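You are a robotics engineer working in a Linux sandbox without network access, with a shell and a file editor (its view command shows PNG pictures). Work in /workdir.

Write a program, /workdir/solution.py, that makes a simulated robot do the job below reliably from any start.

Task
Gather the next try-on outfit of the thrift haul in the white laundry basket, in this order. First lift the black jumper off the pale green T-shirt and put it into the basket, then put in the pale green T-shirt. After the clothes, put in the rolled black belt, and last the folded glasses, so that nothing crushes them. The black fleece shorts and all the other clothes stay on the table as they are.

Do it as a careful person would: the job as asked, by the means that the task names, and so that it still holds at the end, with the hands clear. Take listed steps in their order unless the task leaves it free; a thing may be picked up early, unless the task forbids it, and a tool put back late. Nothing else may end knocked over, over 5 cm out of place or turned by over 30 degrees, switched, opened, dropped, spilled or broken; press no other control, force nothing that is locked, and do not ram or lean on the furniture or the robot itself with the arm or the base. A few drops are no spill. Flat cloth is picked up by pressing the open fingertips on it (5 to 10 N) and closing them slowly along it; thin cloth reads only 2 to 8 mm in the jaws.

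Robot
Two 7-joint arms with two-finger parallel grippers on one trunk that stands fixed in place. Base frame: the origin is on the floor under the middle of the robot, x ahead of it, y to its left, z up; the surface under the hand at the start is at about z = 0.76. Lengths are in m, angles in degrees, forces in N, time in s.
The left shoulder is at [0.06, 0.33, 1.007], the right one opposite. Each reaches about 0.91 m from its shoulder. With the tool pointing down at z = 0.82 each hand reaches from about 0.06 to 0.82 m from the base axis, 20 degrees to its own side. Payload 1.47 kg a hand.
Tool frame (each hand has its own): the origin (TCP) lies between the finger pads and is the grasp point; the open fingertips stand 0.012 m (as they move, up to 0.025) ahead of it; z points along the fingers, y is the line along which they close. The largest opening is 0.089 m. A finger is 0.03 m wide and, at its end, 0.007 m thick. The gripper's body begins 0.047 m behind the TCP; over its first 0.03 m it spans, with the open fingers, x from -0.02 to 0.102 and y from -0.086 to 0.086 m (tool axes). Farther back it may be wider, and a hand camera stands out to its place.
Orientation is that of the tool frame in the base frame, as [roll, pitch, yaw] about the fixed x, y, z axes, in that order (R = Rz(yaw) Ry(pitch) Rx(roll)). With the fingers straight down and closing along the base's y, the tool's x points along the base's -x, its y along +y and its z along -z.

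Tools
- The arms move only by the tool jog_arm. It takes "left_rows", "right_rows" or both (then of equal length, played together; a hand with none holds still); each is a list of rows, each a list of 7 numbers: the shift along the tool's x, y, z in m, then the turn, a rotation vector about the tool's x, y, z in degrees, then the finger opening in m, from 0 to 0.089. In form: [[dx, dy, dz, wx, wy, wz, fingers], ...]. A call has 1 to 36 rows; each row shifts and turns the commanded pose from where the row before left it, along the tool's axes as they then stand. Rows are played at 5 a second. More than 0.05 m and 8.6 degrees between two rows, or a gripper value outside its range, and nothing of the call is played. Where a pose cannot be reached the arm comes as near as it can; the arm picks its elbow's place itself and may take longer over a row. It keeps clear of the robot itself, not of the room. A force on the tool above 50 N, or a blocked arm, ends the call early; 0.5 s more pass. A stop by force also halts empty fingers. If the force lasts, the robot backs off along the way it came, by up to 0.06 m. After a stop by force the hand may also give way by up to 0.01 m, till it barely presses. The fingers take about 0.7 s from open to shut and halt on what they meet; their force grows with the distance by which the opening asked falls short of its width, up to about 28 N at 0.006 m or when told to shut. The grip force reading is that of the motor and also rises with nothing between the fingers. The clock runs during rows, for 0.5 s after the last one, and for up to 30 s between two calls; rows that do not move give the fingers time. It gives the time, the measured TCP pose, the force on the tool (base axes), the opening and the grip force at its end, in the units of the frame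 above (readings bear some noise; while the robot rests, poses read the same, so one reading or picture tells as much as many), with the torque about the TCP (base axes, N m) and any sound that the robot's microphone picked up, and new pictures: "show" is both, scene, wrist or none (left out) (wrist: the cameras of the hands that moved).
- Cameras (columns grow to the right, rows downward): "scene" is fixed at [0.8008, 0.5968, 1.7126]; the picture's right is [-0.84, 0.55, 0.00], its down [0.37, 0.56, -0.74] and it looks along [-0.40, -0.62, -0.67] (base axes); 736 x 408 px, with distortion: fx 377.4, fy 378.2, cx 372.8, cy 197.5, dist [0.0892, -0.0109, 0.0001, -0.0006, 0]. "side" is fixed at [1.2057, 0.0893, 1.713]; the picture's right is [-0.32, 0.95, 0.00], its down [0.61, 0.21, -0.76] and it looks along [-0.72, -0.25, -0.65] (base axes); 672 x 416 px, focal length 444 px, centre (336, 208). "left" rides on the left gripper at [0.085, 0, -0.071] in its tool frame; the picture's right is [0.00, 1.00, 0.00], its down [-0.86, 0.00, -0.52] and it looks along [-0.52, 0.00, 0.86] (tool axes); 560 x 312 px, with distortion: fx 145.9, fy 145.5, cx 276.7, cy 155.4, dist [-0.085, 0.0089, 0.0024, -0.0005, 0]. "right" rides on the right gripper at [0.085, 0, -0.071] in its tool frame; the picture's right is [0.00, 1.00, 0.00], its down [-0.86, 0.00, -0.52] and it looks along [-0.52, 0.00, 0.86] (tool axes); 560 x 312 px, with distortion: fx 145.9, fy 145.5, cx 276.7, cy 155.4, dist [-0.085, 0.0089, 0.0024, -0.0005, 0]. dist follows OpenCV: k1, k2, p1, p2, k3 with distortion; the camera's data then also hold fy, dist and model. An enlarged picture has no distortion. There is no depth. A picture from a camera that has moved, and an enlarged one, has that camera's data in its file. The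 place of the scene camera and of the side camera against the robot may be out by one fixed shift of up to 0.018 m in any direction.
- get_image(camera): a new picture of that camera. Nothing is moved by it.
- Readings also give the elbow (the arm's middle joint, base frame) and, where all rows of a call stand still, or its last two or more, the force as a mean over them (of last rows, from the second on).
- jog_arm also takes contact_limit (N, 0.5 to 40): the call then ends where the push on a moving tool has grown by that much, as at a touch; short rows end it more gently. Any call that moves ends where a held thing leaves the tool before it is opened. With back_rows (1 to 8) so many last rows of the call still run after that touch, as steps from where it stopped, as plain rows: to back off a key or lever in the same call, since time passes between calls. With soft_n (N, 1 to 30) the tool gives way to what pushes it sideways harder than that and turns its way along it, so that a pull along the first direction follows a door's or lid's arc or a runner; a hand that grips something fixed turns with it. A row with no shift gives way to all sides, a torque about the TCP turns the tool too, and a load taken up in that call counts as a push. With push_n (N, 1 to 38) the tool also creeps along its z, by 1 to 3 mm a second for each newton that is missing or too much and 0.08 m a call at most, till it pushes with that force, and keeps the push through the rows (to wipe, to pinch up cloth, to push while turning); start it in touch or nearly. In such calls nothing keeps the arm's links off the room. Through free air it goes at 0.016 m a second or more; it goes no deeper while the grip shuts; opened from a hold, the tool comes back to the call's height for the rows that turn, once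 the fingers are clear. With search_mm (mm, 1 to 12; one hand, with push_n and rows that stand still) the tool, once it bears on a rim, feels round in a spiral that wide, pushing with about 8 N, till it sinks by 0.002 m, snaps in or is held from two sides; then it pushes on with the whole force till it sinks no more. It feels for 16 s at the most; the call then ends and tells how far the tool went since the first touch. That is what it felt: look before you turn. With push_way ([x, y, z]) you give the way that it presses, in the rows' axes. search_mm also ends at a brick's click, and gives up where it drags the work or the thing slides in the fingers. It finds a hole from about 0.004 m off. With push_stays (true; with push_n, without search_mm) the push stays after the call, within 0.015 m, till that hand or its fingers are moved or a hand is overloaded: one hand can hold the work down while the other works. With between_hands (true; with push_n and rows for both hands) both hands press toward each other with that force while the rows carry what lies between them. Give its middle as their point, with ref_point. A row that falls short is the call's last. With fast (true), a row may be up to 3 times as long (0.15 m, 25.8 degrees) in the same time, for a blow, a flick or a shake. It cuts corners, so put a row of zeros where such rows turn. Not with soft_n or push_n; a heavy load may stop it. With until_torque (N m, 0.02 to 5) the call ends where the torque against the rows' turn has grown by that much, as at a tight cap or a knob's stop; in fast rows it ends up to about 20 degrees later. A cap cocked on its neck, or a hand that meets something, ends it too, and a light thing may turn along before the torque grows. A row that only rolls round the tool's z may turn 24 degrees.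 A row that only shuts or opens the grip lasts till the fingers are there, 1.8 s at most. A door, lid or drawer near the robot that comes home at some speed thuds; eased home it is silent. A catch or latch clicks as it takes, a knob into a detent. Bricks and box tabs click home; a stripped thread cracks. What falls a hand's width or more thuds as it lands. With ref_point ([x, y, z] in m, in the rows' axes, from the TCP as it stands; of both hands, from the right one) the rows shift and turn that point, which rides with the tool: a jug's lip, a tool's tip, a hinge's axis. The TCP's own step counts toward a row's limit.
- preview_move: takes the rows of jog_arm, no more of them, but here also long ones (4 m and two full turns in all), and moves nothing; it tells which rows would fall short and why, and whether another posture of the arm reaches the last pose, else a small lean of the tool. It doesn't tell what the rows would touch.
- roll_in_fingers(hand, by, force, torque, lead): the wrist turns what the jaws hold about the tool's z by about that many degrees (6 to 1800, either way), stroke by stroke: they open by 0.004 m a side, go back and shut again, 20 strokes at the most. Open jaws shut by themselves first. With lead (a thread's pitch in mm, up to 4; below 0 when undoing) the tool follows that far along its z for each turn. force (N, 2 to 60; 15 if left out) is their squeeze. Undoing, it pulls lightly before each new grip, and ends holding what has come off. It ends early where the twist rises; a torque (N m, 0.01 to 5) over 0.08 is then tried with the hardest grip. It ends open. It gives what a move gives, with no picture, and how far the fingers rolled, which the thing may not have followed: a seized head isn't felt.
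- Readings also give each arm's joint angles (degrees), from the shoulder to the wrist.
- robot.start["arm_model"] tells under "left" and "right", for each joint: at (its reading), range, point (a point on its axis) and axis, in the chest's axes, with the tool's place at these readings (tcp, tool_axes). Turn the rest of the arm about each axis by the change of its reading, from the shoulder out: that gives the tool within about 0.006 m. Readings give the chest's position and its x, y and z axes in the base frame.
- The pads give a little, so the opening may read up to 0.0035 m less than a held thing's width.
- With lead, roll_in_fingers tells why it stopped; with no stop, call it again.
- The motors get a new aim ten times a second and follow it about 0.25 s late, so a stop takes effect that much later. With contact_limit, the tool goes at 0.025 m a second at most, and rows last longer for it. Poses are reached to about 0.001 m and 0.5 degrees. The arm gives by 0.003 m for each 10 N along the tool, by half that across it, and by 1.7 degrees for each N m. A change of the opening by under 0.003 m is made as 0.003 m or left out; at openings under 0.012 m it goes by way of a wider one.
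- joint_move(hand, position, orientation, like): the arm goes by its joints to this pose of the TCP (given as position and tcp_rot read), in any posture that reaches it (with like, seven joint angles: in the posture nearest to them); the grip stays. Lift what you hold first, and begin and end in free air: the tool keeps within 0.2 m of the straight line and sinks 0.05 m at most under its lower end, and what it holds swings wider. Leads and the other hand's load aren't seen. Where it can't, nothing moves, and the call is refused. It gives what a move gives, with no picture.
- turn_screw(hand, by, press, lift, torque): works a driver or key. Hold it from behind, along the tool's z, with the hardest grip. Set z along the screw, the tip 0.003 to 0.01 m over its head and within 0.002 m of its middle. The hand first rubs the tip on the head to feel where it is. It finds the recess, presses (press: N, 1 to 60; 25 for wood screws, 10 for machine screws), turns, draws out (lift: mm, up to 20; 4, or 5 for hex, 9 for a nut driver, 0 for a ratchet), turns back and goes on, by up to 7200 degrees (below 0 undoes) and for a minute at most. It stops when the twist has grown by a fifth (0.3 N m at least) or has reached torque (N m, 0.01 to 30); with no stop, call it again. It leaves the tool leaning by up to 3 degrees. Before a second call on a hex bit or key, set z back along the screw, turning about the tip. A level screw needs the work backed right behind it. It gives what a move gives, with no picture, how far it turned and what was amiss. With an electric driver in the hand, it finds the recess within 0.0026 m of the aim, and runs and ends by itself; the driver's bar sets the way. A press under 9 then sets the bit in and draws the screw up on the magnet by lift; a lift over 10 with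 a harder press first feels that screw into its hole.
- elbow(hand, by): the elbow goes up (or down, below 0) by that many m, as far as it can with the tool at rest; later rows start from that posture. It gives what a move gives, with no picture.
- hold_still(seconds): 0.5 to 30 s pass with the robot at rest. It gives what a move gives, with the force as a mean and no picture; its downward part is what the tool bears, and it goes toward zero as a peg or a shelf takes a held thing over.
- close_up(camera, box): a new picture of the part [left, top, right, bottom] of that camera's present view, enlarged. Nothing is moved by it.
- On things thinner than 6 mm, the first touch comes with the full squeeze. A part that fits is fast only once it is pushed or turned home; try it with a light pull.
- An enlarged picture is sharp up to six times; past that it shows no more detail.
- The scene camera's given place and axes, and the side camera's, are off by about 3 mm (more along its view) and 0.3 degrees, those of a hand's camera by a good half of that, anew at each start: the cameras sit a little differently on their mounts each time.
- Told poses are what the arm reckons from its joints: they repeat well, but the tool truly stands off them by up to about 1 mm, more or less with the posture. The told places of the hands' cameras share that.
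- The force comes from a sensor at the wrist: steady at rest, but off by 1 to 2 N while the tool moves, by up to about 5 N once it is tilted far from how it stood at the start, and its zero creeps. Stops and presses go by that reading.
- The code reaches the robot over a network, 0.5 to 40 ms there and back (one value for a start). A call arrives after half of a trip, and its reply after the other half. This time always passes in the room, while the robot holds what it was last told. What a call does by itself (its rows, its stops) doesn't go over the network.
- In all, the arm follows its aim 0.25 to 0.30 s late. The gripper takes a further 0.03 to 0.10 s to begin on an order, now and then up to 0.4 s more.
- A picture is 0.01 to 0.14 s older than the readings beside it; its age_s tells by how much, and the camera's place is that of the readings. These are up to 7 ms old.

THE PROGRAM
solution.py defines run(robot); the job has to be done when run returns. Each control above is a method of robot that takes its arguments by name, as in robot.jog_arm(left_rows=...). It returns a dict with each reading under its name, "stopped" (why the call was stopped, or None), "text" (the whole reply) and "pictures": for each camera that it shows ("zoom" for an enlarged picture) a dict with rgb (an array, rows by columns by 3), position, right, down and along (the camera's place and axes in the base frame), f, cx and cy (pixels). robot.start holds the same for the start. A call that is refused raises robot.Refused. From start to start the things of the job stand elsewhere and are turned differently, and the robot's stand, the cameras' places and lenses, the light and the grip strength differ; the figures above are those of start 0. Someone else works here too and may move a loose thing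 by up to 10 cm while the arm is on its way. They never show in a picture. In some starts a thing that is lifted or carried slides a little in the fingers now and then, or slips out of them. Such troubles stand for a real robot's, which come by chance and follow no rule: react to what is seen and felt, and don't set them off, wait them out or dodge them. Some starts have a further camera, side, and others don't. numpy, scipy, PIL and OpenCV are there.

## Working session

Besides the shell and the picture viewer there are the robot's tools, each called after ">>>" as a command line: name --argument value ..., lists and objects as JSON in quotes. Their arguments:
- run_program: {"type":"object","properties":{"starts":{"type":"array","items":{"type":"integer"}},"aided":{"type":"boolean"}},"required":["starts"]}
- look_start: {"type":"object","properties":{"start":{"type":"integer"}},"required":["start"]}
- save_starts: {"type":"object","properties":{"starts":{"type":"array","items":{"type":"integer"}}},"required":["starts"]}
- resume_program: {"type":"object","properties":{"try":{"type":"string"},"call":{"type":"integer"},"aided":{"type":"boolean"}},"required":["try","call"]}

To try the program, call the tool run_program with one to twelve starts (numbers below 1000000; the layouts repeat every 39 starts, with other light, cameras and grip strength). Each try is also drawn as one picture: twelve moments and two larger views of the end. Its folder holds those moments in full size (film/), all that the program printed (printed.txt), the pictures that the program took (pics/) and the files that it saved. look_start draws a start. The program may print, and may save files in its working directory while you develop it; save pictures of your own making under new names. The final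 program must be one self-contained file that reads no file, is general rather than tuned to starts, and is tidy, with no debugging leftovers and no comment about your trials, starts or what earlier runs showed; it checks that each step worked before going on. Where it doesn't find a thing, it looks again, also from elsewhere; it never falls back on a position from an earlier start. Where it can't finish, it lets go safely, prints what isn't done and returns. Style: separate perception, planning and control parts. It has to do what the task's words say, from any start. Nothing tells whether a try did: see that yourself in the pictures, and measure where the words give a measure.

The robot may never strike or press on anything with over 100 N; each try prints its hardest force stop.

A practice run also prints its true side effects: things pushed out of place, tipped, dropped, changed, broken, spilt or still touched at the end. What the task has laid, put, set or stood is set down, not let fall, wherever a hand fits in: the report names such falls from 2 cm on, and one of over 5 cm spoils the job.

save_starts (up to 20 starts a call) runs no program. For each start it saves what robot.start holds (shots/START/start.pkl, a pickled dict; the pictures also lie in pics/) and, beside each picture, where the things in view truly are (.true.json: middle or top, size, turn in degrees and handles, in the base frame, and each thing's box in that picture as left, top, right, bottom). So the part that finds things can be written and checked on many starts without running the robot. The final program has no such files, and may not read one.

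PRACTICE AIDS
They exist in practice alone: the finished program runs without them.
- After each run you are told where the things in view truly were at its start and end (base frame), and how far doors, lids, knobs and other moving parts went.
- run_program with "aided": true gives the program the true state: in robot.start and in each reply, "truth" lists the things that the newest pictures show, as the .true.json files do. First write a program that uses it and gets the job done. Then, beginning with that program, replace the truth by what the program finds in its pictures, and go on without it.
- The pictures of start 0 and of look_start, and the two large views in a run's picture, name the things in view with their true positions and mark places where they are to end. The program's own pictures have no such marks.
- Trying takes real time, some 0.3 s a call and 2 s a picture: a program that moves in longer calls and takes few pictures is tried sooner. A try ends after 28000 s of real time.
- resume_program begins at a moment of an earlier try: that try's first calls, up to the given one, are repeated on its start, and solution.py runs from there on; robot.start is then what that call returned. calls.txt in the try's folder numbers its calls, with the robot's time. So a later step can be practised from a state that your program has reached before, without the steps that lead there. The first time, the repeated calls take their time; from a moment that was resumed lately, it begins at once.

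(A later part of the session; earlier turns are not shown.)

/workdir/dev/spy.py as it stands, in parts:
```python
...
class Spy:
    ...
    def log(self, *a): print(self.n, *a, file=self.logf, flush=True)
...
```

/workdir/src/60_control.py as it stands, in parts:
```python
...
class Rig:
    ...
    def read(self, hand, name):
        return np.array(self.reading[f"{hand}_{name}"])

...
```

>>> run_program --starts '[16,55,94,133,172,211]' --aided true

```text
start 16: the program ran to its end; ended at 260 s after 224 calls; force stops 0; side effects: belt is still touched; picture: runs/026_start16/film.png
truly, at the start (base frame, m): black jumper middle [0.607, 0.122, 0.787], its own corners (two of the hem, then the upper outer ends) [[0.62, 0.183, 0.787], [0.601, 0.198, 0.788], [0.425, 0.215, 0.775], [0.817, 0.195, 0.767]], the middle of its top edge [0.626, 0.229, 0.789], 37% lying open; laundry basket middle [0.378, -0.413, 0.895], turned -83.0 degrees; pale green T-shirt middle [0.559, 0.18, 0.769], its own corners (two of the hem, then the upper outer ends) [[0.712, 0.118, 0.762], [0.716, 0.122, 0.763], [0.658, 0.113, 0.764], [0.655, 0.11, 0.766]], the middle of its top edge [0.675, 0.322, 0.781], 33% lying open; rolled belt middle [0.279, -0.009, 0.779], turned 46.0 degrees; folded glasses middle [0.278, 0.266, 0.781], turned -92.0 degrees
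truly, at the end (base frame, m): black jumper middle [0.384, -0.479, 0.8], its own corners (two of the hem, then the upper outer ends) [[0.408, -0.613, 0.767], [0.354, -0.415, 0.785], [0.276, -0.356, 0.766], [0.508, -0.448, 0.766]], the middle of its top edge [0.425, -0.37, 0.776], 23% lying open; laundry basket middle [0.378, -0.413, 0.895], turned -83.0 degrees; pale green T-shirt middle [0.399, -0.428, 0.856], its own corners (two of the hem, then the upper outer ends) [[0.261, -0.388, 0.812], [0.45, -0.37, 0.77], [0.414, -0.58, 0.876], [0.403, -0.503, 0.883]], the middle of its top edge [0.493, -0.466, 0.847], 27% lying open; rolled belt middle [0.251, 0.547, 1.321], turned 51.0 degrees; folded glasses middle [0.276, 0.27, 0.781], turned -93.0 degrees
Not in the basket: rolled belt, folded glasses.

start 55: the program ran to its end; ended at 271 s after 237 calls; force stops 0; side effects: belt is still touched; picture: runs/026_start55/film.png
truly, at the start (base frame, m): black jumper middle [0.607, 0.122, 0.787], its own corners (two of the hem, then the upper outer ends) [[0.62, 0.183, 0.787], [0.601, 0.198, 0.788], [0.425, 0.215, 0.775], [0.817, 0.195, 0.767]], the middle of its top edge [0.626, 0.229, 0.789], 37% lying open; laundry basket middle [0.378, -0.413, 0.895], turned -83.0 degrees; pale green T-shirt middle [0.559, 0.18, 0.769], its own corners (two of the hem, then the upper outer ends) [[0.712, 0.118, 0.762], [0.716, 0.122, 0.763], [0.658, 0.113, 0.764], [0.655, 0.11, 0.766]], the middle of its top edge [0.675, 0.322, 0.781], 33% lying open; rolled belt middle [0.279, -0.009, 0.779], turned 46.0 degrees; folded glasses middle [0.278, 0.266, 0.781], turned -92.0 degrees
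truly, at the end (base frame, m): black jumper middle [0.391, -0.484, 0.803], its own corners (two of the hem, then the upper outer ends) [[0.489, -0.598, 0.772], [0.39, -0.449, 0.811], [0.311, -0.354, 0.766], [0.488, -0.416, 0.766]], the middle of its top edge [0.421, -0.41, 0.767], 21% lying open; laundry basket middle [0.378, -0.413, 0.895], turned -83.0 degrees; pale green T-shirt middle [0.422, -0.421, 0.864], its own corners (two of the hem, then the upper outer ends) [[0.257, -0.398, 0.802], [0.423, -0.425, 0.841], [0.426, -0.49, 0.881], [0.382, -0.531, 0.877]], the middle of its top edge [0.514, -0.424, 0.89], 25% lying open; rolled belt middle [0.248, 0.545, 1.319], turned 52.0 degrees; folded glasses middle [0.278, 0.267, 0.781], turned -92.0 degrees
Not in the basket: rolled belt, folded glasses.

start 94: the program ran to its end; ended at 198 s after 132 calls; force stops 0; side effects: belt is still touched; picture: runs/026_start94/film.png
truly, at the start (base frame, m): black jumper middle [0.607, 0.122, 0.787], its own corners (two of the hem, then the upper outer ends) [[0.62, 0.183, 0.787], [0.601, 0.198, 0.788], [0.425, 0.215, 0.775], [0.817, 0.196, 0.767]], the middle of its top edge [0.626, 0.229, 0.789], 37% lying open; laundry basket middle [0.378, -0.413, 0.895], turned -83.0 degrees; pale green T-shirt middle [0.559, 0.18, 0.769], its own corners (two of the hem, then the upper outer ends) [[0.712, 0.118, 0.762], [0.716, 0.123, 0.763], [0.658, 0.113, 0.764], [0.655, 0.111, 0.766]], the middle of its top edge [0.675, 0.322, 0.781], 33% lying open; rolled belt middle [0.279, -0.009, 0.779], turned 46.0 degrees; folded glasses middle [0.278, 0.266, 0.781], turned -92.0 degrees
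truly, at the end (base frame, m): black jumper middle [0.38, -0.479, 0.803], its own corners (two of the hem, then the upper outer ends) [[0.366, -0.565, 0.767], [0.324, -0.45, 0.812], [0.317, -0.371, 0.766], [0.482, -0.439, 0.766]], the middle of its top edge [0.401, -0.39, 0.818], 23% lying open; laundry basket middle [0.378, -0.415, 0.895], turned -83.0 degrees; pale green T-shirt middle [0.401, -0.437, 0.866], its own corners (two of the hem, then the upper outer ends) [[0.314, -0.396, 0.846], [0.469, -0.384, 0.772], [0.437, -0.547, 0.821], [0.389, -0.549, 0.863]], the middle of its top edge [0.505, -0.49, 0.86], 24% lying open; rolled belt middle [0.251, 0.533, 1.326], turned 6.0 degrees; folded glasses middle [0.278, 0.266, 0.781], turned -92.0 degrees
Not in the basket: rolled belt, folded glasses.

start 133: the program ran to its end; ended at 269 s after 217 calls; force stops 0; side effects: belt is still touched; picture: runs/026_start133/film.png
truly, at the start (base frame, m): black jumper middle [0.607, 0.122, 0.787], its own corners (two of the hem, then the upper outer ends) [[0.62, 0.183, 0.787], [0.601, 0.198, 0.788], [0.425, 0.215, 0.775], [0.817, 0.196, 0.767]], the middle of its top edge [0.626, 0.229, 0.789], 37% lying open; laundry basket middle [0.378, -0.413, 0.895], turned -83.0 degrees; pale green T-shirt middle [0.559, 0.18, 0.769], its own corners (two of the hem, then the upper outer ends) [[0.712, 0.118, 0.762], [0.716, 0.123, 0.763], [0.658, 0.113, 0.764], [0.655, 0.111, 0.766]], the middle of its top edge [0.675, 0.322, 0.781], 33% lying open; rolled belt middle [0.279, -0.009, 0.779], turned 46.0 degrees; folded glasses middle [0.278, 0.266, 0.781], turned -92.0 degrees
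truly, at the end (base frame, m): black jumper middle [0.373, -0.491, 0.799], its own corners (two of the hem, then the upper outer ends) [[0.381, -0.581, 0.767], [0.33, -0.459, 0.799], [0.285, -0.332, 0.766], [0.52, -0.498, 0.775]], the middle of its top edge [0.434, -0.4, 0.767], 24% lying open; laundry basket middle [0.378, -0.413, 0.895], turned -83.0 degrees; pale green T-shirt middle [0.415, -0.454, 0.857], its own corners (two of the hem, then the upper outer ends) [[0.308, -0.409, 0.846], [0.455, -0.403, 0.799], [0.469, -0.578, 0.831], [0.394, -0.54, 0.883]], the middle of its top edge [0.535, -0.497, 0.834], 25% lying open; rolled belt middle [0.253, 0.542, 1.317], turned 34.0 degrees; folded glasses middle [0.278, 0.266, 0.781], turned -92.0 degrees
Not in the basket: rolled belt, folded glasses.

start 172: the program ran to its end; ended at 407 s after 248 calls; force stops 0; side effects: none; picture: runs/026_start172/film.png
truly, at the start (base frame, m): black jumper middle [0.607, 0.122, 0.787], its own corners (two of the hem, then the upper outer ends) [[0.62, 0.183, 0.787], [0.601, 0.198, 0.788], [0.425, 0.215, 0.775], [0.817, 0.196, 0.767]], the middle of its top edge [0.626, 0.229, 0.789], 37% lying open; laundry basket middle [0.378, -0.413, 0.895], turned -83.0 degrees; pale green T-shirt middle [0.559, 0.18, 0.769], its own corners (two of the hem, then the upper outer ends) [[0.712, 0.118, 0.762], [0.716, 0.123, 0.763], [0.658, 0.113, 0.764], [0.655, 0.111, 0.766]], the middle of its top edge [0.675, 0.322, 0.781], 33% lying open; rolled belt middle [0.279, -0.009, 0.779], turned 46.0 degrees; folded glasses middle [0.278, 0.266, 0.781], turned -92.0 degrees
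truly, at the end (base frame, m): black jumper middle [0.385, -0.474, 0.801], its own corners (two of the hem, then the upper outer ends) [[0.392, -0.583, 0.767], [0.348, -0.441, 0.808], [0.335, -0.363, 0.766], [0.479, -0.444, 0.766]], the middle of its top edge [0.371, -0.402, 0.811], 22% lying open; laundry basket middle [0.378, -0.413, 0.895], turned -83.0 degrees; pale green T-shirt middle [0.414, -0.435, 0.865], its own corners (two of the hem, then the upper outer ends) [[0.264, -0.423, 0.824], [0.448, -0.392, 0.792], [0.454, -0.533, 0.834], [0.397, -0.525, 0.845]], the middle of its top edge [0.495, -0.522, 0.858], 26% lying open; rolled belt middle [0.333, -0.273, 0.783], turned 150.0 degrees; folded glasses middle [0.349, -0.276, 0.826], turned -130.0 degrees
All four things are in the basket.

start 211: the program ran to its end; ended at 397 s after 240 calls; force stops 0; side effects: none; picture: runs/026_start211/film.png
truly, at the start (base frame, m): black jumper middle [0.607, 0.122, 0.787], its own corners (two of the hem, then the upper outer ends) [[0.62, 0.183, 0.787], [0.601, 0.198, 0.788], [0.425, 0.215, 0.775], [0.817, 0.196, 0.767]], the middle of its top edge [0.626, 0.229, 0.789], 37% lying open; laundry basket middle [0.378, -0.413, 0.895], turned -83.0 degrees; pale green T-shirt middle [0.559, 0.18, 0.769], its own corners (two of the hem, then the upper outer ends) [[0.712, 0.118, 0.762], [0.716, 0.123, 0.763], [0.658, 0.113, 0.764], [0.655, 0.111, 0.766]], the middle of its top edge [0.675, 0.322, 0.781], 33% lying open; rolled belt middle [0.279, -0.009, 0.779], turned 46.0 degrees; folded glasses middle [0.278, 0.266, 0.781], turned -92.0 degrees
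truly, at the end (base frame, m): black jumper middle [0.384, -0.493, 0.801], its own corners (two of the hem, then the upper outer ends) [[0.391, -0.587, 0.767], [0.35, -0.472, 0.809], [0.313, -0.329, 0.766], [0.445, -0.45, 0.766]], the middle of its top edge [0.379, -0.435, 0.809], 23% lying open; laundry basket middle [0.378, -0.413, 0.895], turned -83.0 degrees; pale green T-shirt middle [0.378, -0.449, 0.863], its own corners (two of the hem, then the upper outer ends) [[0.271, -0.379, 0.792], [0.422, -0.418, 0.802], [0.435, -0.55, 0.879], [0.371, -0.544, 0.876]], the middle of its top edge [0.473, -0.473, 0.882], 23% lying open; rolled belt middle [0.393, -0.281, 0.817], turned -23.0 degrees; folded glasses middle [0.392, -0.32, 0.781], turned 163.0 degrees
All four things are in the basket.
```

```bash
cd /workdir; for s in 16 55 94 133 172 211; do echo "=== $s"; awk '/gather_garment True pale/{f=1} f' runs/026_start$s/log.txt | grep -v "find_belts \[\] T(\[0.[0-9]*, 0.[0-9]*, 1\.3" | grep  "TIPPED\|EXPERI\|small_thing\|draw\|EDGE\|!!\|NOTE\|set_down\|grip\|feel\|trouble" | cut -c1-150 | head -24; done;  python dev/gaps.py runs/026_start*
```

```text
=== 16
76 feel False l [0.228, -0.034, 0.782] w0.0889 F0.0 t130
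80 grip  l [0.27, -0.021, 0.781] w0.0878 F0.0 t141
86 feel True l [0.44, -0.06, 0.811] w0.0893 F-0.7 t154
90 TIPPED 0.02 T([0.422, -0.034, 1.2] -18.0 tilt 19)
113 find_belts [S([1.028, 0.224] 50 s-0.00 EDGE)] T([0.542, 0.234, 1.342] 15.0 tilt 17)
184 EXPERIMENT OVER
=== 55
76 feel False l [0.231, -0.036, 0.781] w0.0889 F0.1 t135
80 grip  l [0.273, -0.022, 0.781] w0.0878 F0.1 t142
86 feel True l [0.44, -0.06, 0.814] w0.0893 F-0.4 t155
90 TIPPED 0.02 T([0.421, -0.031, 1.199] -18.0 tilt 21)
197 EXPERIMENT OVER
=== 94
76 feel False l [0.254, -0.059, 0.782] w0.0888 F0.4 t134
80 grip  l [0.269, -0.018, 0.782] w0.0876 F0.4 t141
87 feel True l [0.46, -0.06, 0.814] w0.0892 F2.1 t159
91 TIPPED 0.02 T([0.419, -0.028, 1.2] -74.0 tilt 35)
91 EXPERIMENT OVER
=== 133
76 draw True l [0.38, 0.081, 0.856] w0.0196 F0.0 t140
91 feel False l [0.348, 0.046, 0.781] w0.0887 F0.2 t157
95 grip  l [0.378, 0.076, 0.781] w0.0860 F0.1 t164
102 feel True l [0.46, -0.06, 0.812] w0.0893 F-0.3 t180
106 TIPPED 0.02 T([0.43, -0.027, 1.196] -34.0 tilt 10)
177 EXPERIMENT OVER
=== 172
76 feel False l [0.23, -0.034, 0.781] w0.0887 F0.2 t125
80 grip  l [0.272, -0.02, 0.781] w0.0864 F0.2 t132
87 feel True l [0.459, -0.061, 0.803] w0.0887 F0.0 t148
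91 TIPPED 0.02 T([0.498, -0.094, 0.779] -74.0 tilt 1)
105 draw True l [0.56, 0.062, 0.854] w0.0197 F0.0 t181
121 feel False l [0.542, 0.08, 0.781] w0.0884 F0.0 t197
125 grip  l [0.553, 0.038, 0.782] w0.0856 F-0.1 t204
131 feel True l [0.44, -0.06, 0.804] w0.0887 F0.2 t218
135 TIPPED 0.02 T([0.516, -0.104, 0.779] -33.0 tilt 1)
149 draw True l [0.559, 0.063, 0.854] w0.0203 F0.0 t251
151 EXPERIMENT OVER
162 small_thing Plan(left relay ([0.545, 0.029, 0.781] l0 r-2)->([0.4, 0.08, 0.789] l0 r87) c4.0) 
171 feel False l [0.516, 0.05, 0.781] w0.0887 F0.1 t277
175 grip  l [0.552, 0.025, 0.781] w0.0861 F0.1 t285
179 feel True l [0.401, 0.08, 0.781] w0.0861 F0.2 t295
184 set_down Plan(left relay ([0.548, 0.027, 0.781] l0 r-2)->([0.4, 0.08, 0.789] l0 r87) c4.0) T([0.414, 0.096, 0.779] 49.0 tilt 1)
189 small_thing Plan(right basket ([0.4, 0.079, 0.781] l0 r2)->([0.348, -0.281, 0.788] l0 r-140) c1.2) 
198 feel False r [0.377, 0.052, 0.782] w0.0887 F-0.5 t320
202 grip  r [0.406, 0.083, 0.781] w0.0861 F-0.4 t327
211 feel True r [0.349, -0.282, 0.788] w0.0861 F-2.0 t351
217 set_down Plan(right basket ([0.404, 0.081, 0.781] l0 r2)->([0.348, -0.281, 0.788] l0 r-140) c1.2) T([0.332, -0.273, 0.783] 150.0 tilt 1)
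223 small_thing Plan(right basket ([0.278, 0.265, 0.789] l0 r-19)->([0.348, -0.281, 0.796] l0 r-40) c1.2) 
233 feel False r [0.277, 0.262, 0.789] w0.0887 F-0.6 t377
234 grip  r [0.277, 0.262, 0.791] w0.0452 F3.0 t379
=== 211
76 feel False l [0.229, -0.032, 0.781] w0.0888 F-0.2 t125
80 grip  l [0.269, -0.019, 0.781] w0.0860 F-0.3 t132
82 !! pick_up Slipped the left hand is empty
82 tip trouble the left hand is empty
97 feel False l [0.256, -0.056, 0.781] w0.0888 F-0.3 t153
101 grip  l [0.276, -0.018, 0.781] w0.0868 F-0.6 t160
108 feel True l [0.441, -0.04, 0.835] w0.0888 F4.1 t174
112 TIPPED 0.02 T([0.42, -0.041, 0.819] -139.0 tilt 90)
112 EXPERIMENT OVER
123 find_belts [S([0.419, -0.032] 42 s-0.00 EDGE)] T([0.42, -0.041, 0.819] -139.0 tilt 90)
131 draw True l [0.421, 0.079, 0.928] w0.0196 F-0.5 t216
138 find_belts [S([0.419, -0.034] 42 s-0.00 EDGE)] T([0.42, -0.041, 0.819] -139.0 tilt 90)
146 draw True l [0.42, 0.08, 0.928] w0.0204 F-0.4 t244
153 find_belts [S([0.441, -0.014] 48 s-0.00 EDGE)] T([0.449, -0.013, 0.819] 48.0 tilt 90)
161 draw True l [0.421, 0.08, 0.927] w0.0196 F-0.6 t271
168 find_belts [S([0.46, 0.008] 50 s-0.00 EDGE)] T([0.474, 0.015, 0.813] 49.0 tilt 90)
168 small_thing Plan(left basket ([0.46, 0.008, 0.83] l0 r89)->([0.38, -0.274, 0.837] l0 r40) c1.4) 
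172 find_belts [S([0.464, 0.004] 50 s-0.00 EDGE)] T([0.474, 0.015, 0.813] 49.0 tilt 90)
174 feel False l [0.464, 0.003, 0.831] w0.0888 F-0.3 t290
175 grip  l [0.464, 0.003, 0.831] w0.0360 F-0.3 t292
184 feel True l [0.38, -0.274, 0.843] w0.0360 F-0.3 t311
189 set_down Plan(left basket ([0.464, 0.004, 0.83] l0 r89)->([0.38, -0.274, 0.837] l0 r40) c1.4) T([0.393, -0.281, 0.817] -23.0 tilt 90)
194 small_thing Plan(left relay ([0.277, 0.27, 0.789] l-3 r-75)->([0.32, 0.08, 0.789] l-3 r-79) c4.7) 
202 feel False l [0.276, 0.272, 0.79] w0.0888 F-0.2 t333
runs/026_start133
runs/026_start16
runs/026_start172
runs/026_start211
runs/026_start55
runs/026_start94
```

```bash
cd /workdir; python - <<'EOF'
import glob,re,collections
cnt=collections.Counter(); W=[]
for f in sorted(glob.glob('/workdir/runs/0[12]*_start*/log.txt')):
    if f.split('/')[-2][:3] < '013': continue
    L=open(f).read().split('\n'); 
    for i,l in enumerate(L):
        if re.match(r'\d+ (!! )?set_down',l):
            j=i-1; seg=[]
            while j>0 and ' pick_up' not in L[j]: seg.append(L[j]); j-=1
            w=re.search(r'w(0\.\d+)',L[j]); w=float(w.group(1)) if w else 0
            n=sum(' set_jaws' in s for s in seg)
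            if w>.07 and '!!' not in l: cnt[n]+=1; W.append((w,n))
            if n>2 or 'leave' in l: print(f.split('/')[-2],w,n,l[:120])
print(cnt, 'tight grips',sum(w>.0874 for w,n in W))
EOF
```

```text
015_start10 0.0856 10 105 !! set_down Slipped the right hand is empty
015_start49 0.0856 22 101 set_down Plan(right basket ([0.298, 0.204, 0.781] l0 r-38)->([0.567, -0.237, 0.802] l0 r-40) c0.0) T([0.557, -0.25, 
015_start49 0.0412 22 190 set_down Plan(left basket ([0.389, 0.418, 0.789] l0 r-1)->([0.389, -0.26, 0.802] l0 r45) c0.2) T([0.394, -0.265, 0.7
015_start63 0.0857 4 45 !! set_down Trouble the left jaws shut to 0.047 m
Counter({2: 97, 22: 1}) tight grips 2
```

```bash
cd /workdir && cat src/*.py > solution.py && python -m pyflakes solution.py 2>&1 | head; python -c "import solution" && awk 'length>120' solution.py | wc -l && wc -l solution.py && md5sum solution.py && rm -rf out/src_v027 && cp -r src out/src_v027
```

```text
python3.13: No module named pyflakes
0
1986 solution.py
628afa9ca89a29eec101054891cc42ea  solution.py
```

>>> run_program --starts '[112,113,114,115,116,117,118,119,120,121,122,123]'

```text
start 112: the program ran to its end; ended at 418 s after 257 calls; force stops 0; side effects: none; picture: runs/027_start112/film.png
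truly, at the start (base frame, m): black jumper middle [0.607, 0.222, 0.787], its own corners (two of the hem, then the upper outer ends) [[0.62, 0.283, 0.787], [0.601, 0.298, 0.788], [0.425, 0.315, 0.775], [0.817, 0.295, 0.767]], the middle of its top edge [0.626, 0.329, 0.789], 37% lying open; laundry basket middle [0.508, -0.266, 0.895], turned -179.0 degrees; pale green T-shirt middle [0.559, 0.28, 0.769], its own corners (two of the hem, then the upper outer ends) [[0.712, 0.218, 0.762], [0.716, 0.222, 0.763], [0.658, 0.213, 0.764], [0.655, 0.21, 0.766]], the middle of its top edge [0.675, 0.422, 0.781], 33% lying open; rolled belt middle [0.311, 0.196, 0.779], turned 97.0 degrees; folded glasses middle [0.31, 0.448, 0.781], turned 130.0 degrees
truly, at the end (base frame, m): black jumper middle [0.411, -0.263, 0.799], its own corners (two of the hem, then the upper outer ends) [[0.465, -0.234, 0.812], [0.441, -0.235, 0.808], [0.393, -0.166, 0.777], [0.549, -0.281, 0.771]], the middle of its top edge [0.495, -0.218, 0.797], 23% lying open; laundry basket middle [0.508, -0.266, 0.895], turned -179.0 degrees; pale green T-shirt middle [0.408, -0.208, 0.872], its own corners (two of the hem, then the upper outer ends) [[0.447, -0.183, 0.798], [0.346, -0.239, 0.851], [0.339, -0.258, 0.846], [0.35, -0.309, 0.856]], the middle of its top edge [0.457, -0.324, 0.837], 22% lying open; rolled belt middle [0.581, -0.321, 0.783], turned -138.0 degrees; folded glasses middle [0.645, -0.216, 0.785], turned -48.0 degrees
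All four things are in the basket.

start 113: the program ran to its end; ended at 317 s after 187 calls; force stops 0; side effects: none; picture: runs/027_start113/film.png
truly, at the start (base frame, m): black jumper middle [0.657, 0.222, 0.787], its own corners (two of the hem, then the upper outer ends) [[0.67, 0.283, 0.787], [0.651, 0.298, 0.788], [0.475, 0.315, 0.775], [0.867, 0.296, 0.767]], the middle of its top edge [0.676, 0.329, 0.789], 37% lying open; laundry basket middle [0.496, -0.339, 0.895], turned 175.0 degrees; pale green T-shirt middle [0.609, 0.28, 0.769], its own corners (two of the hem, then the upper outer ends) [[0.762, 0.218, 0.762], [0.766, 0.223, 0.763], [0.708, 0.213, 0.764], [0.705, 0.211, 0.766]], the middle of its top edge [0.725, 0.422, 0.781], 33% lying open; rolled belt middle [0.301, 0.315, 0.779], turned -90.0 degrees; folded glasses middle [0.519, 0.503, 0.781], turned -45.0 degrees
truly, at the end (base frame, m): black jumper middle [0.403, -0.342, 0.8], its own corners (two of the hem, then the upper outer ends) [[0.447, -0.311, 0.772], [0.425, -0.309, 0.767], [0.399, -0.226, 0.766], [0.553, -0.352, 0.766]], the middle of its top edge [0.459, -0.276, 0.767], 22% lying open; laundry basket middle [0.496, -0.339, 0.895], turned 175.0 degrees; pale green T-shirt middle [0.405, -0.274, 0.847], its own corners (two of the hem, then the upper outer ends) [[0.404, -0.281, 0.821], [0.422, -0.307, 0.831], [0.342, -0.303, 0.868], [0.34, -0.367, 0.857]], the middle of its top edge [0.443, -0.415, 0.849], 22% lying open; rolled belt middle [0.562, -0.401, 0.787], turned -147.0 degrees; folded glasses middle [0.634, -0.306, 0.785], turned -58.0 degrees
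All four things are in the basket.

start 114: the program ran to its end; ended at 286 s after 168 calls; force stops 0; side effects: none; picture: runs/027_start114/film.png
truly, at the start (base frame, m): black jumper middle [0.607, 0.172, 0.787], its own corners (two of the hem, then the upper outer ends) [[0.62, 0.233, 0.787], [0.601, 0.248, 0.788], [0.425, 0.265, 0.775], [0.817, 0.245, 0.767]], the middle of its top edge [0.626, 0.279, 0.789], 37% lying open; laundry basket middle [0.541, -0.302, 0.895], turned 176.0 degrees; pale green T-shirt middle [0.559, 0.23, 0.769], its own corners (two of the hem, then the upper outer ends) [[0.712, 0.168, 0.762], [0.716, 0.172, 0.763], [0.658, 0.163, 0.764], [0.655, 0.16, 0.766]], the middle of its top edge [0.675, 0.372, 0.781], 33% lying open; rolled belt middle [0.252, 0.12, 0.779], turned -14.0 degrees; folded glasses middle [0.281, 0.424, 0.781], turned -64.0 degrees
truly, at the end (base frame, m): black jumper middle [0.447, -0.314, 0.801], its own corners (two of the hem, then the upper outer ends) [[0.471, -0.289, 0.799], [0.469, -0.279, 0.796], [0.451, -0.19, 0.766], [0.62, -0.386, 0.769]], the middle of its top edge [0.499, -0.269, 0.767], 23% lying open; laundry basket middle [0.541, -0.302, 0.895], turned 176.0 degrees; pale green T-shirt middle [0.457, -0.281, 0.863], its own corners (two of the hem, then the upper outer ends) [[0.427, -0.23, 0.828], [0.43, -0.305, 0.838], [0.584, -0.271, 0.821], [0.396, -0.331, 0.89]], the middle of its top edge [0.538, -0.341, 0.868], 21% lying open; rolled belt middle [0.676, -0.368, 0.783], turned -46.0 degrees; folded glasses middle [0.681, -0.266, 0.785], turned 128.0 degrees
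All four things are in the basket.

start 115: the program ran to its end; ended at 296 s after 174 calls; force stops 0; side effects: none; picture: runs/027_start115/film.png
truly, at the start (base frame, m): black jumper middle [0.607, -0.028, 0.787], its own corners (two of the hem, then the upper outer ends) [[0.62, 0.033, 0.787], [0.601, 0.048, 0.788], [0.425, 0.065, 0.775], [0.817, 0.046, 0.767]], the middle of its top edge [0.626, 0.079, 0.789], 37% lying open; laundry basket middle [0.416, -0.666, 0.895], turned -98.0 degrees; pale green T-shirt middle [0.559, 0.03, 0.769], its own corners (two of the hem, then the upper outer ends) [[0.712, -0.032, 0.762], [0.716, -0.027, 0.763], [0.659, -0.037, 0.764], [0.655, -0.039, 0.766]], the middle of its top edge [0.675, 0.172, 0.781], 33% lying open; rolled belt middle [0.277, 0.056, 0.779], turned -166.0 degrees; folded glasses middle [0.355, 0.199, 0.781], turned 78.0 degrees
truly, at the end (base frame, m): black jumper middle [0.415, -0.605, 0.8], its own corners (two of the hem, then the upper outer ends) [[0.477, -0.568, 0.782], [0.457, -0.568, 0.779], [0.392, -0.47, 0.766], [0.517, -0.567, 0.766]], the middle of its top edge [0.489, -0.535, 0.767], 23% lying open; laundry basket middle [0.416, -0.666, 0.895], turned -98.0 degrees; pale green T-shirt middle [0.448, -0.532, 0.842], its own corners (two of the hem, then the upper outer ends) [[0.341, -0.486, 0.798], [0.481, -0.528, 0.766], [0.485, -0.625, 0.873], [0.406, -0.611, 0.861]], the middle of its top edge [0.536, -0.604, 0.847], 23% lying open; rolled belt middle [0.462, -0.775, 0.783], turned 24.0 degrees; folded glasses middle [0.438, -0.792, 0.821], turned -151.0 degrees
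All four things are in the basket.

start 116: the program ran to its end; ended at 366 s after 226 calls; force stops 0; side effects: none; picture: runs/027_start116/film.png
truly, at the start (base frame, m): black jumper middle [0.807, 0.072, 0.787], its own corners (two of the hem, then the upper outer ends) [[0.82, 0.134, 0.787], [0.801, 0.149, 0.788], [0.625, 0.165, 0.775], [1.017, 0.146, 0.767]], the middle of its top edge [0.826, 0.179, 0.789], 37% lying open; laundry basket middle [0.736, -0.414, 0.895], turned -3.0 degrees; pale green T-shirt middle [0.759, 0.131, 0.769], its own corners (two of the hem, then the upper outer ends) [[0.912, 0.068, 0.762], [0.916, 0.073, 0.763], [0.858, 0.063, 0.764], [0.855, 0.061, 0.766]], the middle of its top edge [0.875, 0.272, 0.781], 33% lying open; rolled belt middle [0.472, -0.011, 0.779], turned -176.0 degrees; folded glasses middle [0.488, 0.306, 0.781], turned -54.0 degrees
truly, at the end (base frame, m): black jumper middle [0.79, -0.431, 0.795], its own corners (two of the hem, then the upper outer ends) [[0.809, -0.538, 0.771], [0.757, -0.385, 0.771], [0.708, -0.289, 0.766], [0.945, -0.377, 0.766]], the middle of its top edge [0.791, -0.355, 0.772], 24% lying open; laundry basket middle [0.736, -0.414, 0.895], turned -3.0 degrees; pale green T-shirt middle [0.792, -0.362, 0.846], its own corners (two of the hem, then the upper outer ends) [[0.644, -0.344, 0.796], [0.776, -0.319, 0.777], [0.836, -0.435, 0.833], [0.84, -0.44, 0.858]], the middle of its top edge [0.847, -0.411, 0.84], 23% lying open; rolled belt middle [0.618, -0.466, 0.783], turned -153.0 degrees; folded glasses middle [0.579, -0.341, 0.778], turned -117.0 degrees
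All four things are in the basket.

start 117: the program ran to its end; ended at 305 s after 183 calls; force stops 0; side effects: none; picture: runs/027_start117/film.png
truly, at the start (base frame, m): black jumper middle [0.657, 0.122, 0.787], its own corners (two of the hem, then the upper outer ends) [[0.67, 0.183, 0.787], [0.651, 0.198, 0.788], [0.475, 0.215, 0.775], [0.867, 0.195, 0.767]], the middle of its top edge [0.676, 0.229, 0.789], 37% lying open; laundry basket middle [0.44, -0.367, 0.895], turned 105.0 degrees; pale green T-shirt middle [0.609, 0.18, 0.769], its own corners (two of the hem, then the upper outer ends) [[0.762, 0.118, 0.762], [0.766, 0.122, 0.763], [0.708, 0.113, 0.764], [0.705, 0.11, 0.766]], the middle of its top edge [0.725, 0.322, 0.781], 33% lying open; rolled belt middle [0.33, 0.1, 0.779], turned 90.0 degrees; folded glasses middle [0.373, 0.366, 0.781], turned 166.0 degrees
truly, at the end (base frame, m): black jumper middle [0.394, -0.297, 0.803], its own corners (two of the hem, then the upper outer ends) [[0.464, -0.268, 0.789], [0.44, -0.268, 0.801], [0.392, -0.2, 0.777], [0.501, -0.305, 0.776]], the middle of its top edge [0.481, -0.241, 0.768], 22% lying open; laundry basket middle [0.44, -0.367, 0.895], turned 105.0 degrees; pale green T-shirt middle [0.457, -0.245, 0.842], its own corners (two of the hem, then the upper outer ends) [[0.38, -0.257, 0.856], [0.465, -0.185, 0.765], [0.407, -0.359, 0.875], [0.406, -0.302, 0.863]], the middle of its top edge [0.463, -0.299, 0.863], 24% lying open; rolled belt middle [0.513, -0.487, 0.783], turned -38.0 degrees; folded glasses middle [0.503, -0.472, 0.821], turned -118.0 degrees
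All four things are in the basket.

start 118: the program ran to its end; ended at 240 s after 134 calls; force stops 0; side effects: none; picture: runs/027_start118/film.png
truly, at the start (base frame, m): black jumper middle [0.657, -0.078, 0.787], its own corners (two of the hem, then the upper outer ends) [[0.67, -0.017, 0.787], [0.651, -0.002, 0.788], [0.475, 0.015, 0.775], [0.867, -0.005, 0.767]], the middle of its top edge [0.676, 0.029, 0.789], 37% lying open; laundry basket middle [0.465, -0.676, 0.895], turned 2.0 degrees; pale green T-shirt middle [0.609, -0.02, 0.769], its own corners (two of the hem, then the upper outer ends) [[0.762, -0.082, 0.762], [0.766, -0.078, 0.763], [0.708, -0.087, 0.764], [0.705, -0.09, 0.766]], the middle of its top edge [0.725, 0.122, 0.781], 33% lying open; rolled belt middle [0.323, -0.114, 0.779], turned -177.0 degrees; folded glasses middle [0.307, 0.162, 0.781], turned 175.0 degrees
truly, at the end (base frame, m): black jumper middle [0.371, -0.667, 0.798], its own corners (two of the hem, then the upper outer ends) [[0.436, -0.629, 0.797], [0.421, -0.633, 0.801], [0.36, -0.596, 0.766], [0.506, -0.672, 0.766]], the middle of its top edge [0.434, -0.621, 0.781], 23% lying open; laundry basket middle [0.465, -0.676, 0.895], turned 2.0 degrees; pale green T-shirt middle [0.416, -0.645, 0.852], its own corners (two of the hem, then the upper outer ends) [[0.322, -0.557, 0.818], [0.474, -0.625, 0.832], [0.474, -0.811, 0.768], [0.364, -0.69, 0.847]], the middle of its top edge [0.478, -0.725, 0.857], 26% lying open; rolled belt middle [0.549, -0.615, 0.783], turned 153.0 degrees; folded glasses middle [0.602, -0.708, 0.785], turned 45.0 degrees; plastic tomato middle [0.904, -0.927, 0.903], turned 151.0 degrees
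All four things are in the basket.

start 119: the program ran to its end; ended at 381 s after 231 calls; force stops 0; side effects: none; picture: runs/027_start119/film.png
truly, at the start (base frame, m): black jumper middle [0.757, 0.122, 0.787], its own corners (two of the hem, then the upper outer ends) [[0.77, 0.183, 0.787], [0.751, 0.198, 0.788], [0.575, 0.215, 0.775], [0.967, 0.195, 0.767]], the middle of its top edge [0.776, 0.229, 0.789], 37% lying open; laundry basket middle [0.65, -0.398, 0.895], turned 89.0 degrees; pale green T-shirt middle [0.709, 0.18, 0.769], its own corners (two of the hem, then the upper outer ends) [[0.862, 0.118, 0.762], [0.866, 0.122, 0.763], [0.808, 0.113, 0.764], [0.805, 0.11, 0.766]], the middle of its top edge [0.825, 0.322, 0.781], 33% lying open; rolled belt middle [0.437, 0.04, 0.779], turned -158.0 degrees; folded glasses middle [0.436, 0.339, 0.781], turned 129.0 degrees
truly, at the end (base frame, m): black jumper middle [0.637, -0.5, 0.801], its own corners (two of the hem, then the upper outer ends) [[0.673, -0.59, 0.771], [0.675, -0.451, 0.772], [0.595, -0.386, 0.766], [0.76, -0.514, 0.766]], the middle of its top edge [0.723, -0.41, 0.794], 22% lying open; laundry basket middle [0.65, -0.398, 0.895], turned 89.0 degrees; pale green T-shirt middle [0.611, -0.458, 0.87], its own corners (two of the hem, then the upper outer ends) [[0.512, -0.367, 0.788], [0.527, -0.501, 0.828], [0.565, -0.538, 0.876], [0.687, -0.579, 0.832]], the middle of its top edge [0.738, -0.528, 0.824], 26% lying open; rolled belt middle [0.71, -0.331, 0.783], turned 58.0 degrees; folded glasses middle [0.634, -0.258, 0.785], turned 47.0 degrees
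All four things are in the basket.

start 120: the program ran to its end; ended at 280 s after 167 calls; force stops 0; side effects: none; picture: runs/027_start120/film.png
truly, at the start (base frame, m): black jumper middle [0.657, 0.122, 0.787], its own corners (two of the hem, then the upper outer ends) [[0.67, 0.183, 0.787], [0.651, 0.198, 0.788], [0.475, 0.215, 0.775], [0.867, 0.196, 0.767]], the middle of its top edge [0.676, 0.229, 0.789], 37% lying open; laundry basket middle [0.494, -0.391, 0.895], turned -11.0 degrees; pale green T-shirt middle [0.609, 0.18, 0.769], its own corners (two of the hem, then the upper outer ends) [[0.762, 0.118, 0.762], [0.766, 0.123, 0.763], [0.708, 0.113, 0.764], [0.705, 0.111, 0.766]], the middle of its top edge [0.725, 0.322, 0.781], 33% lying open; rolled belt middle [0.36, -0.021, 0.779], turned -106.0 degrees; folded glasses middle [0.485, 0.394, 0.781], turned -53.0 degrees
truly, at the end (base frame, m): black jumper middle [0.404, -0.374, 0.803], its own corners (two of the hem, then the upper outer ends) [[0.461, -0.515, 0.769], [0.357, -0.34, 0.805], [0.298, -0.28, 0.766], [0.5, -0.348, 0.786]], the middle of its top edge [0.426, -0.259, 0.773], 22% lying open; laundry basket middle [0.494, -0.391, 0.895], turned -11.0 degrees; pale green T-shirt middle [0.421, -0.312, 0.866], its own corners (two of the hem, then the upper outer ends) [[0.291, -0.305, 0.799], [0.443, -0.325, 0.843], [0.523, -0.392, 0.844], [0.394, -0.357, 0.877]], the middle of its top edge [0.568, -0.36, 0.835], 22% lying open; rolled belt middle [0.569, -0.462, 0.783], turned -153.0 degrees; folded glasses middle [0.64, -0.369, 0.785], turned -64.0 degrees
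All four things are in the basket.

start 121: the program ran to its end; ended at 260 s after 152 calls; force stops 0; side effects: none; picture: runs/027_start121/film.png
truly, at the start (base frame, m): black jumper middle [0.607, 0.222, 0.787], its own corners (two of the hem, then the upper outer ends) [[0.62, 0.283, 0.787], [0.601, 0.298, 0.788], [0.425, 0.315, 0.775], [0.817, 0.296, 0.767]], the middle of its top edge [0.626, 0.329, 0.789], 37% lying open; laundry basket middle [0.391, -0.423, 0.895], turned -86.0 degrees; pale green T-shirt middle [0.559, 0.28, 0.769], its own corners (two of the hem, then the upper outer ends) [[0.712, 0.218, 0.762], [0.716, 0.223, 0.763], [0.658, 0.213, 0.764], [0.655, 0.211, 0.766]], the middle of its top edge [0.675, 0.422, 0.781], 33% lying open; rolled belt middle [0.253, 0.048, 0.779], turned -81.0 degrees; folded glasses middle [0.363, 0.508, 0.781], turned 136.0 degrees
truly, at the end (base frame, m): black jumper middle [0.386, -0.361, 0.802], its own corners (two of the hem, then the upper outer ends) [[0.43, -0.32, 0.796], [0.405, -0.31, 0.774], [0.371, -0.252, 0.787], [0.497, -0.353, 0.785]], the middle of its top edge [0.441, -0.3, 0.767], 22% lying open; laundry basket middle [0.391, -0.423, 0.895], turned -86.0 degrees; pale green T-shirt middle [0.434, -0.304, 0.85], its own corners (two of the hem, then the upper outer ends) [[0.384, -0.335, 0.837], [0.449, -0.273, 0.765], [0.463, -0.34, 0.865], [0.334, -0.355, 0.864]], the middle of its top edge [0.465, -0.439, 0.867], 23% lying open; rolled belt middle [0.39, -0.571, 0.783], turned -134.0 degrees; folded glasses middle [0.407, -0.554, 0.821], turned -34.0 degrees
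All four things are in the basket.

start 122: the program ran to its end; ended at 258 s after 156 calls; force stops 0; side effects: none; picture: runs/027_start122/film.png
truly, at the start (base frame, m): black jumper middle [0.657, 0.122, 0.787], its own corners (two of the hem, then the upper outer ends) [[0.67, 0.183, 0.787], [0.651, 0.198, 0.788], [0.475, 0.215, 0.775], [0.867, 0.195, 0.767]], the middle of its top edge [0.676, 0.229, 0.789], 37% lying open; laundry basket middle [0.459, -0.409, 0.895], turned 105.0 degrees; pale green T-shirt middle [0.609, 0.18, 0.769], its own corners (two of the hem, then the upper outer ends) [[0.762, 0.118, 0.762], [0.766, 0.122, 0.763], [0.708, 0.113, 0.764], [0.705, 0.11, 0.766]], the middle of its top edge [0.725, 0.322, 0.781], 33% lying open; rolled belt middle [0.328, 0.059, 0.779], turned -137.0 degrees; folded glasses middle [0.526, 0.403, 0.781], turned 146.0 degrees
truly, at the end (base frame, m): black jumper middle [0.435, -0.326, 0.802], its own corners (two of the hem, then the upper outer ends) [[0.461, -0.324, 0.811], [0.468, -0.293, 0.783], [0.445, -0.204, 0.778], [0.522, -0.327, 0.771]], the middle of its top edge [0.48, -0.285, 0.767], 21% lying open; laundry basket middle [0.459, -0.409, 0.895], turned 105.0 degrees; pale green T-shirt middle [0.465, -0.284, 0.852], its own corners (two of the hem, then the upper outer ends) [[0.412, -0.26, 0.842], [0.472, -0.305, 0.841], [0.568, -0.37, 0.803], [0.397, -0.32, 0.877]], the middle of its top edge [0.525, -0.347, 0.859], 25% lying open; rolled belt middle [0.426, -0.513, 0.783], turned -78.0 degrees; folded glasses middle [0.53, -0.537, 0.785], turned -123.0 degrees
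All four things are in the basket.

start 123: the program ran to its end; ended at 319 s after 186 calls; force stops 0; side effects: none; picture: runs/027_start123/film.png
truly, at the start (base frame, m): black jumper middle [0.607, 0.072, 0.787], its own corners (two of the hem, then the upper outer ends) [[0.62, 0.133, 0.787], [0.601, 0.148, 0.788], [0.425, 0.165, 0.775], [0.817, 0.146, 0.767]], the middle of its top edge [0.626, 0.179, 0.789], 37% lying open; laundry basket middle [0.394, -0.392, 0.895], turned -99.0 degrees; pale green T-shirt middle [0.559, 0.13, 0.769], its own corners (two of the hem, then the upper outer ends) [[0.712, 0.068, 0.762], [0.716, 0.073, 0.763], [0.658, 0.063, 0.764], [0.655, 0.061, 0.766]], the middle of its top edge [0.675, 0.272, 0.781], 33% lying open; rolled belt middle [0.283, 0.036, 0.779], turned 142.0 degrees; folded glasses middle [0.396, 0.345, 0.781], turned 96.0 degrees
truly, at the end (base frame, m): black jumper middle [0.406, -0.311, 0.803], its own corners (two of the hem, then the upper outer ends) [[0.427, -0.23, 0.787], [0.405, -0.259, 0.809], [0.277, -0.277, 0.772], [0.442, -0.207, 0.766]], the middle of its top edge [0.41, -0.204, 0.775], 21% lying open; laundry basket middle [0.394, -0.392, 0.895], turned -99.0 degrees; pale green T-shirt middle [0.446, -0.262, 0.863], its own corners (two of the hem, then the upper outer ends) [[0.417, -0.263, 0.839], [0.496, -0.37, 0.83], [0.513, -0.34, 0.871], [0.366, -0.305, 0.889]], the middle of its top edge [0.497, -0.29, 0.921], 23% lying open; rolled belt middle [0.431, -0.46, 0.783], turned -79.0 degrees; folded glasses middle [0.365, -0.527, 0.785], turned 148.0 degrees
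All four things are in the basket.
```

```bash
cd /workdir && md5sum solution.py && wc -l solution.py && ls && ls -d */ && find . -maxdepth 3 -name "calls.txt" | grep -i 027 | head -20
```

```text
628afa9ca89a29eec101054891cc42ea  solution.py
1986 solution.py
dev
out
pics
runs
shots
solution.py
src
start0
dev/
out/
pics/
runs/
shots/
src/
start0/
./runs/027_start114/calls.txt
./runs/027_start113/calls.txt
./runs/027_start116/calls.txt
./runs/027_start118/calls.txt
./runs/027_start122/calls.txt
./runs/027_start117/calls.txt
./runs/027_start112/calls.txt
./runs/027_start120/calls.txt
./runs/027_start123/calls.txt
./runs/027_start121/calls.txt
./runs/027_start119/calls.txt
./runs/027_start115/calls.txt
```

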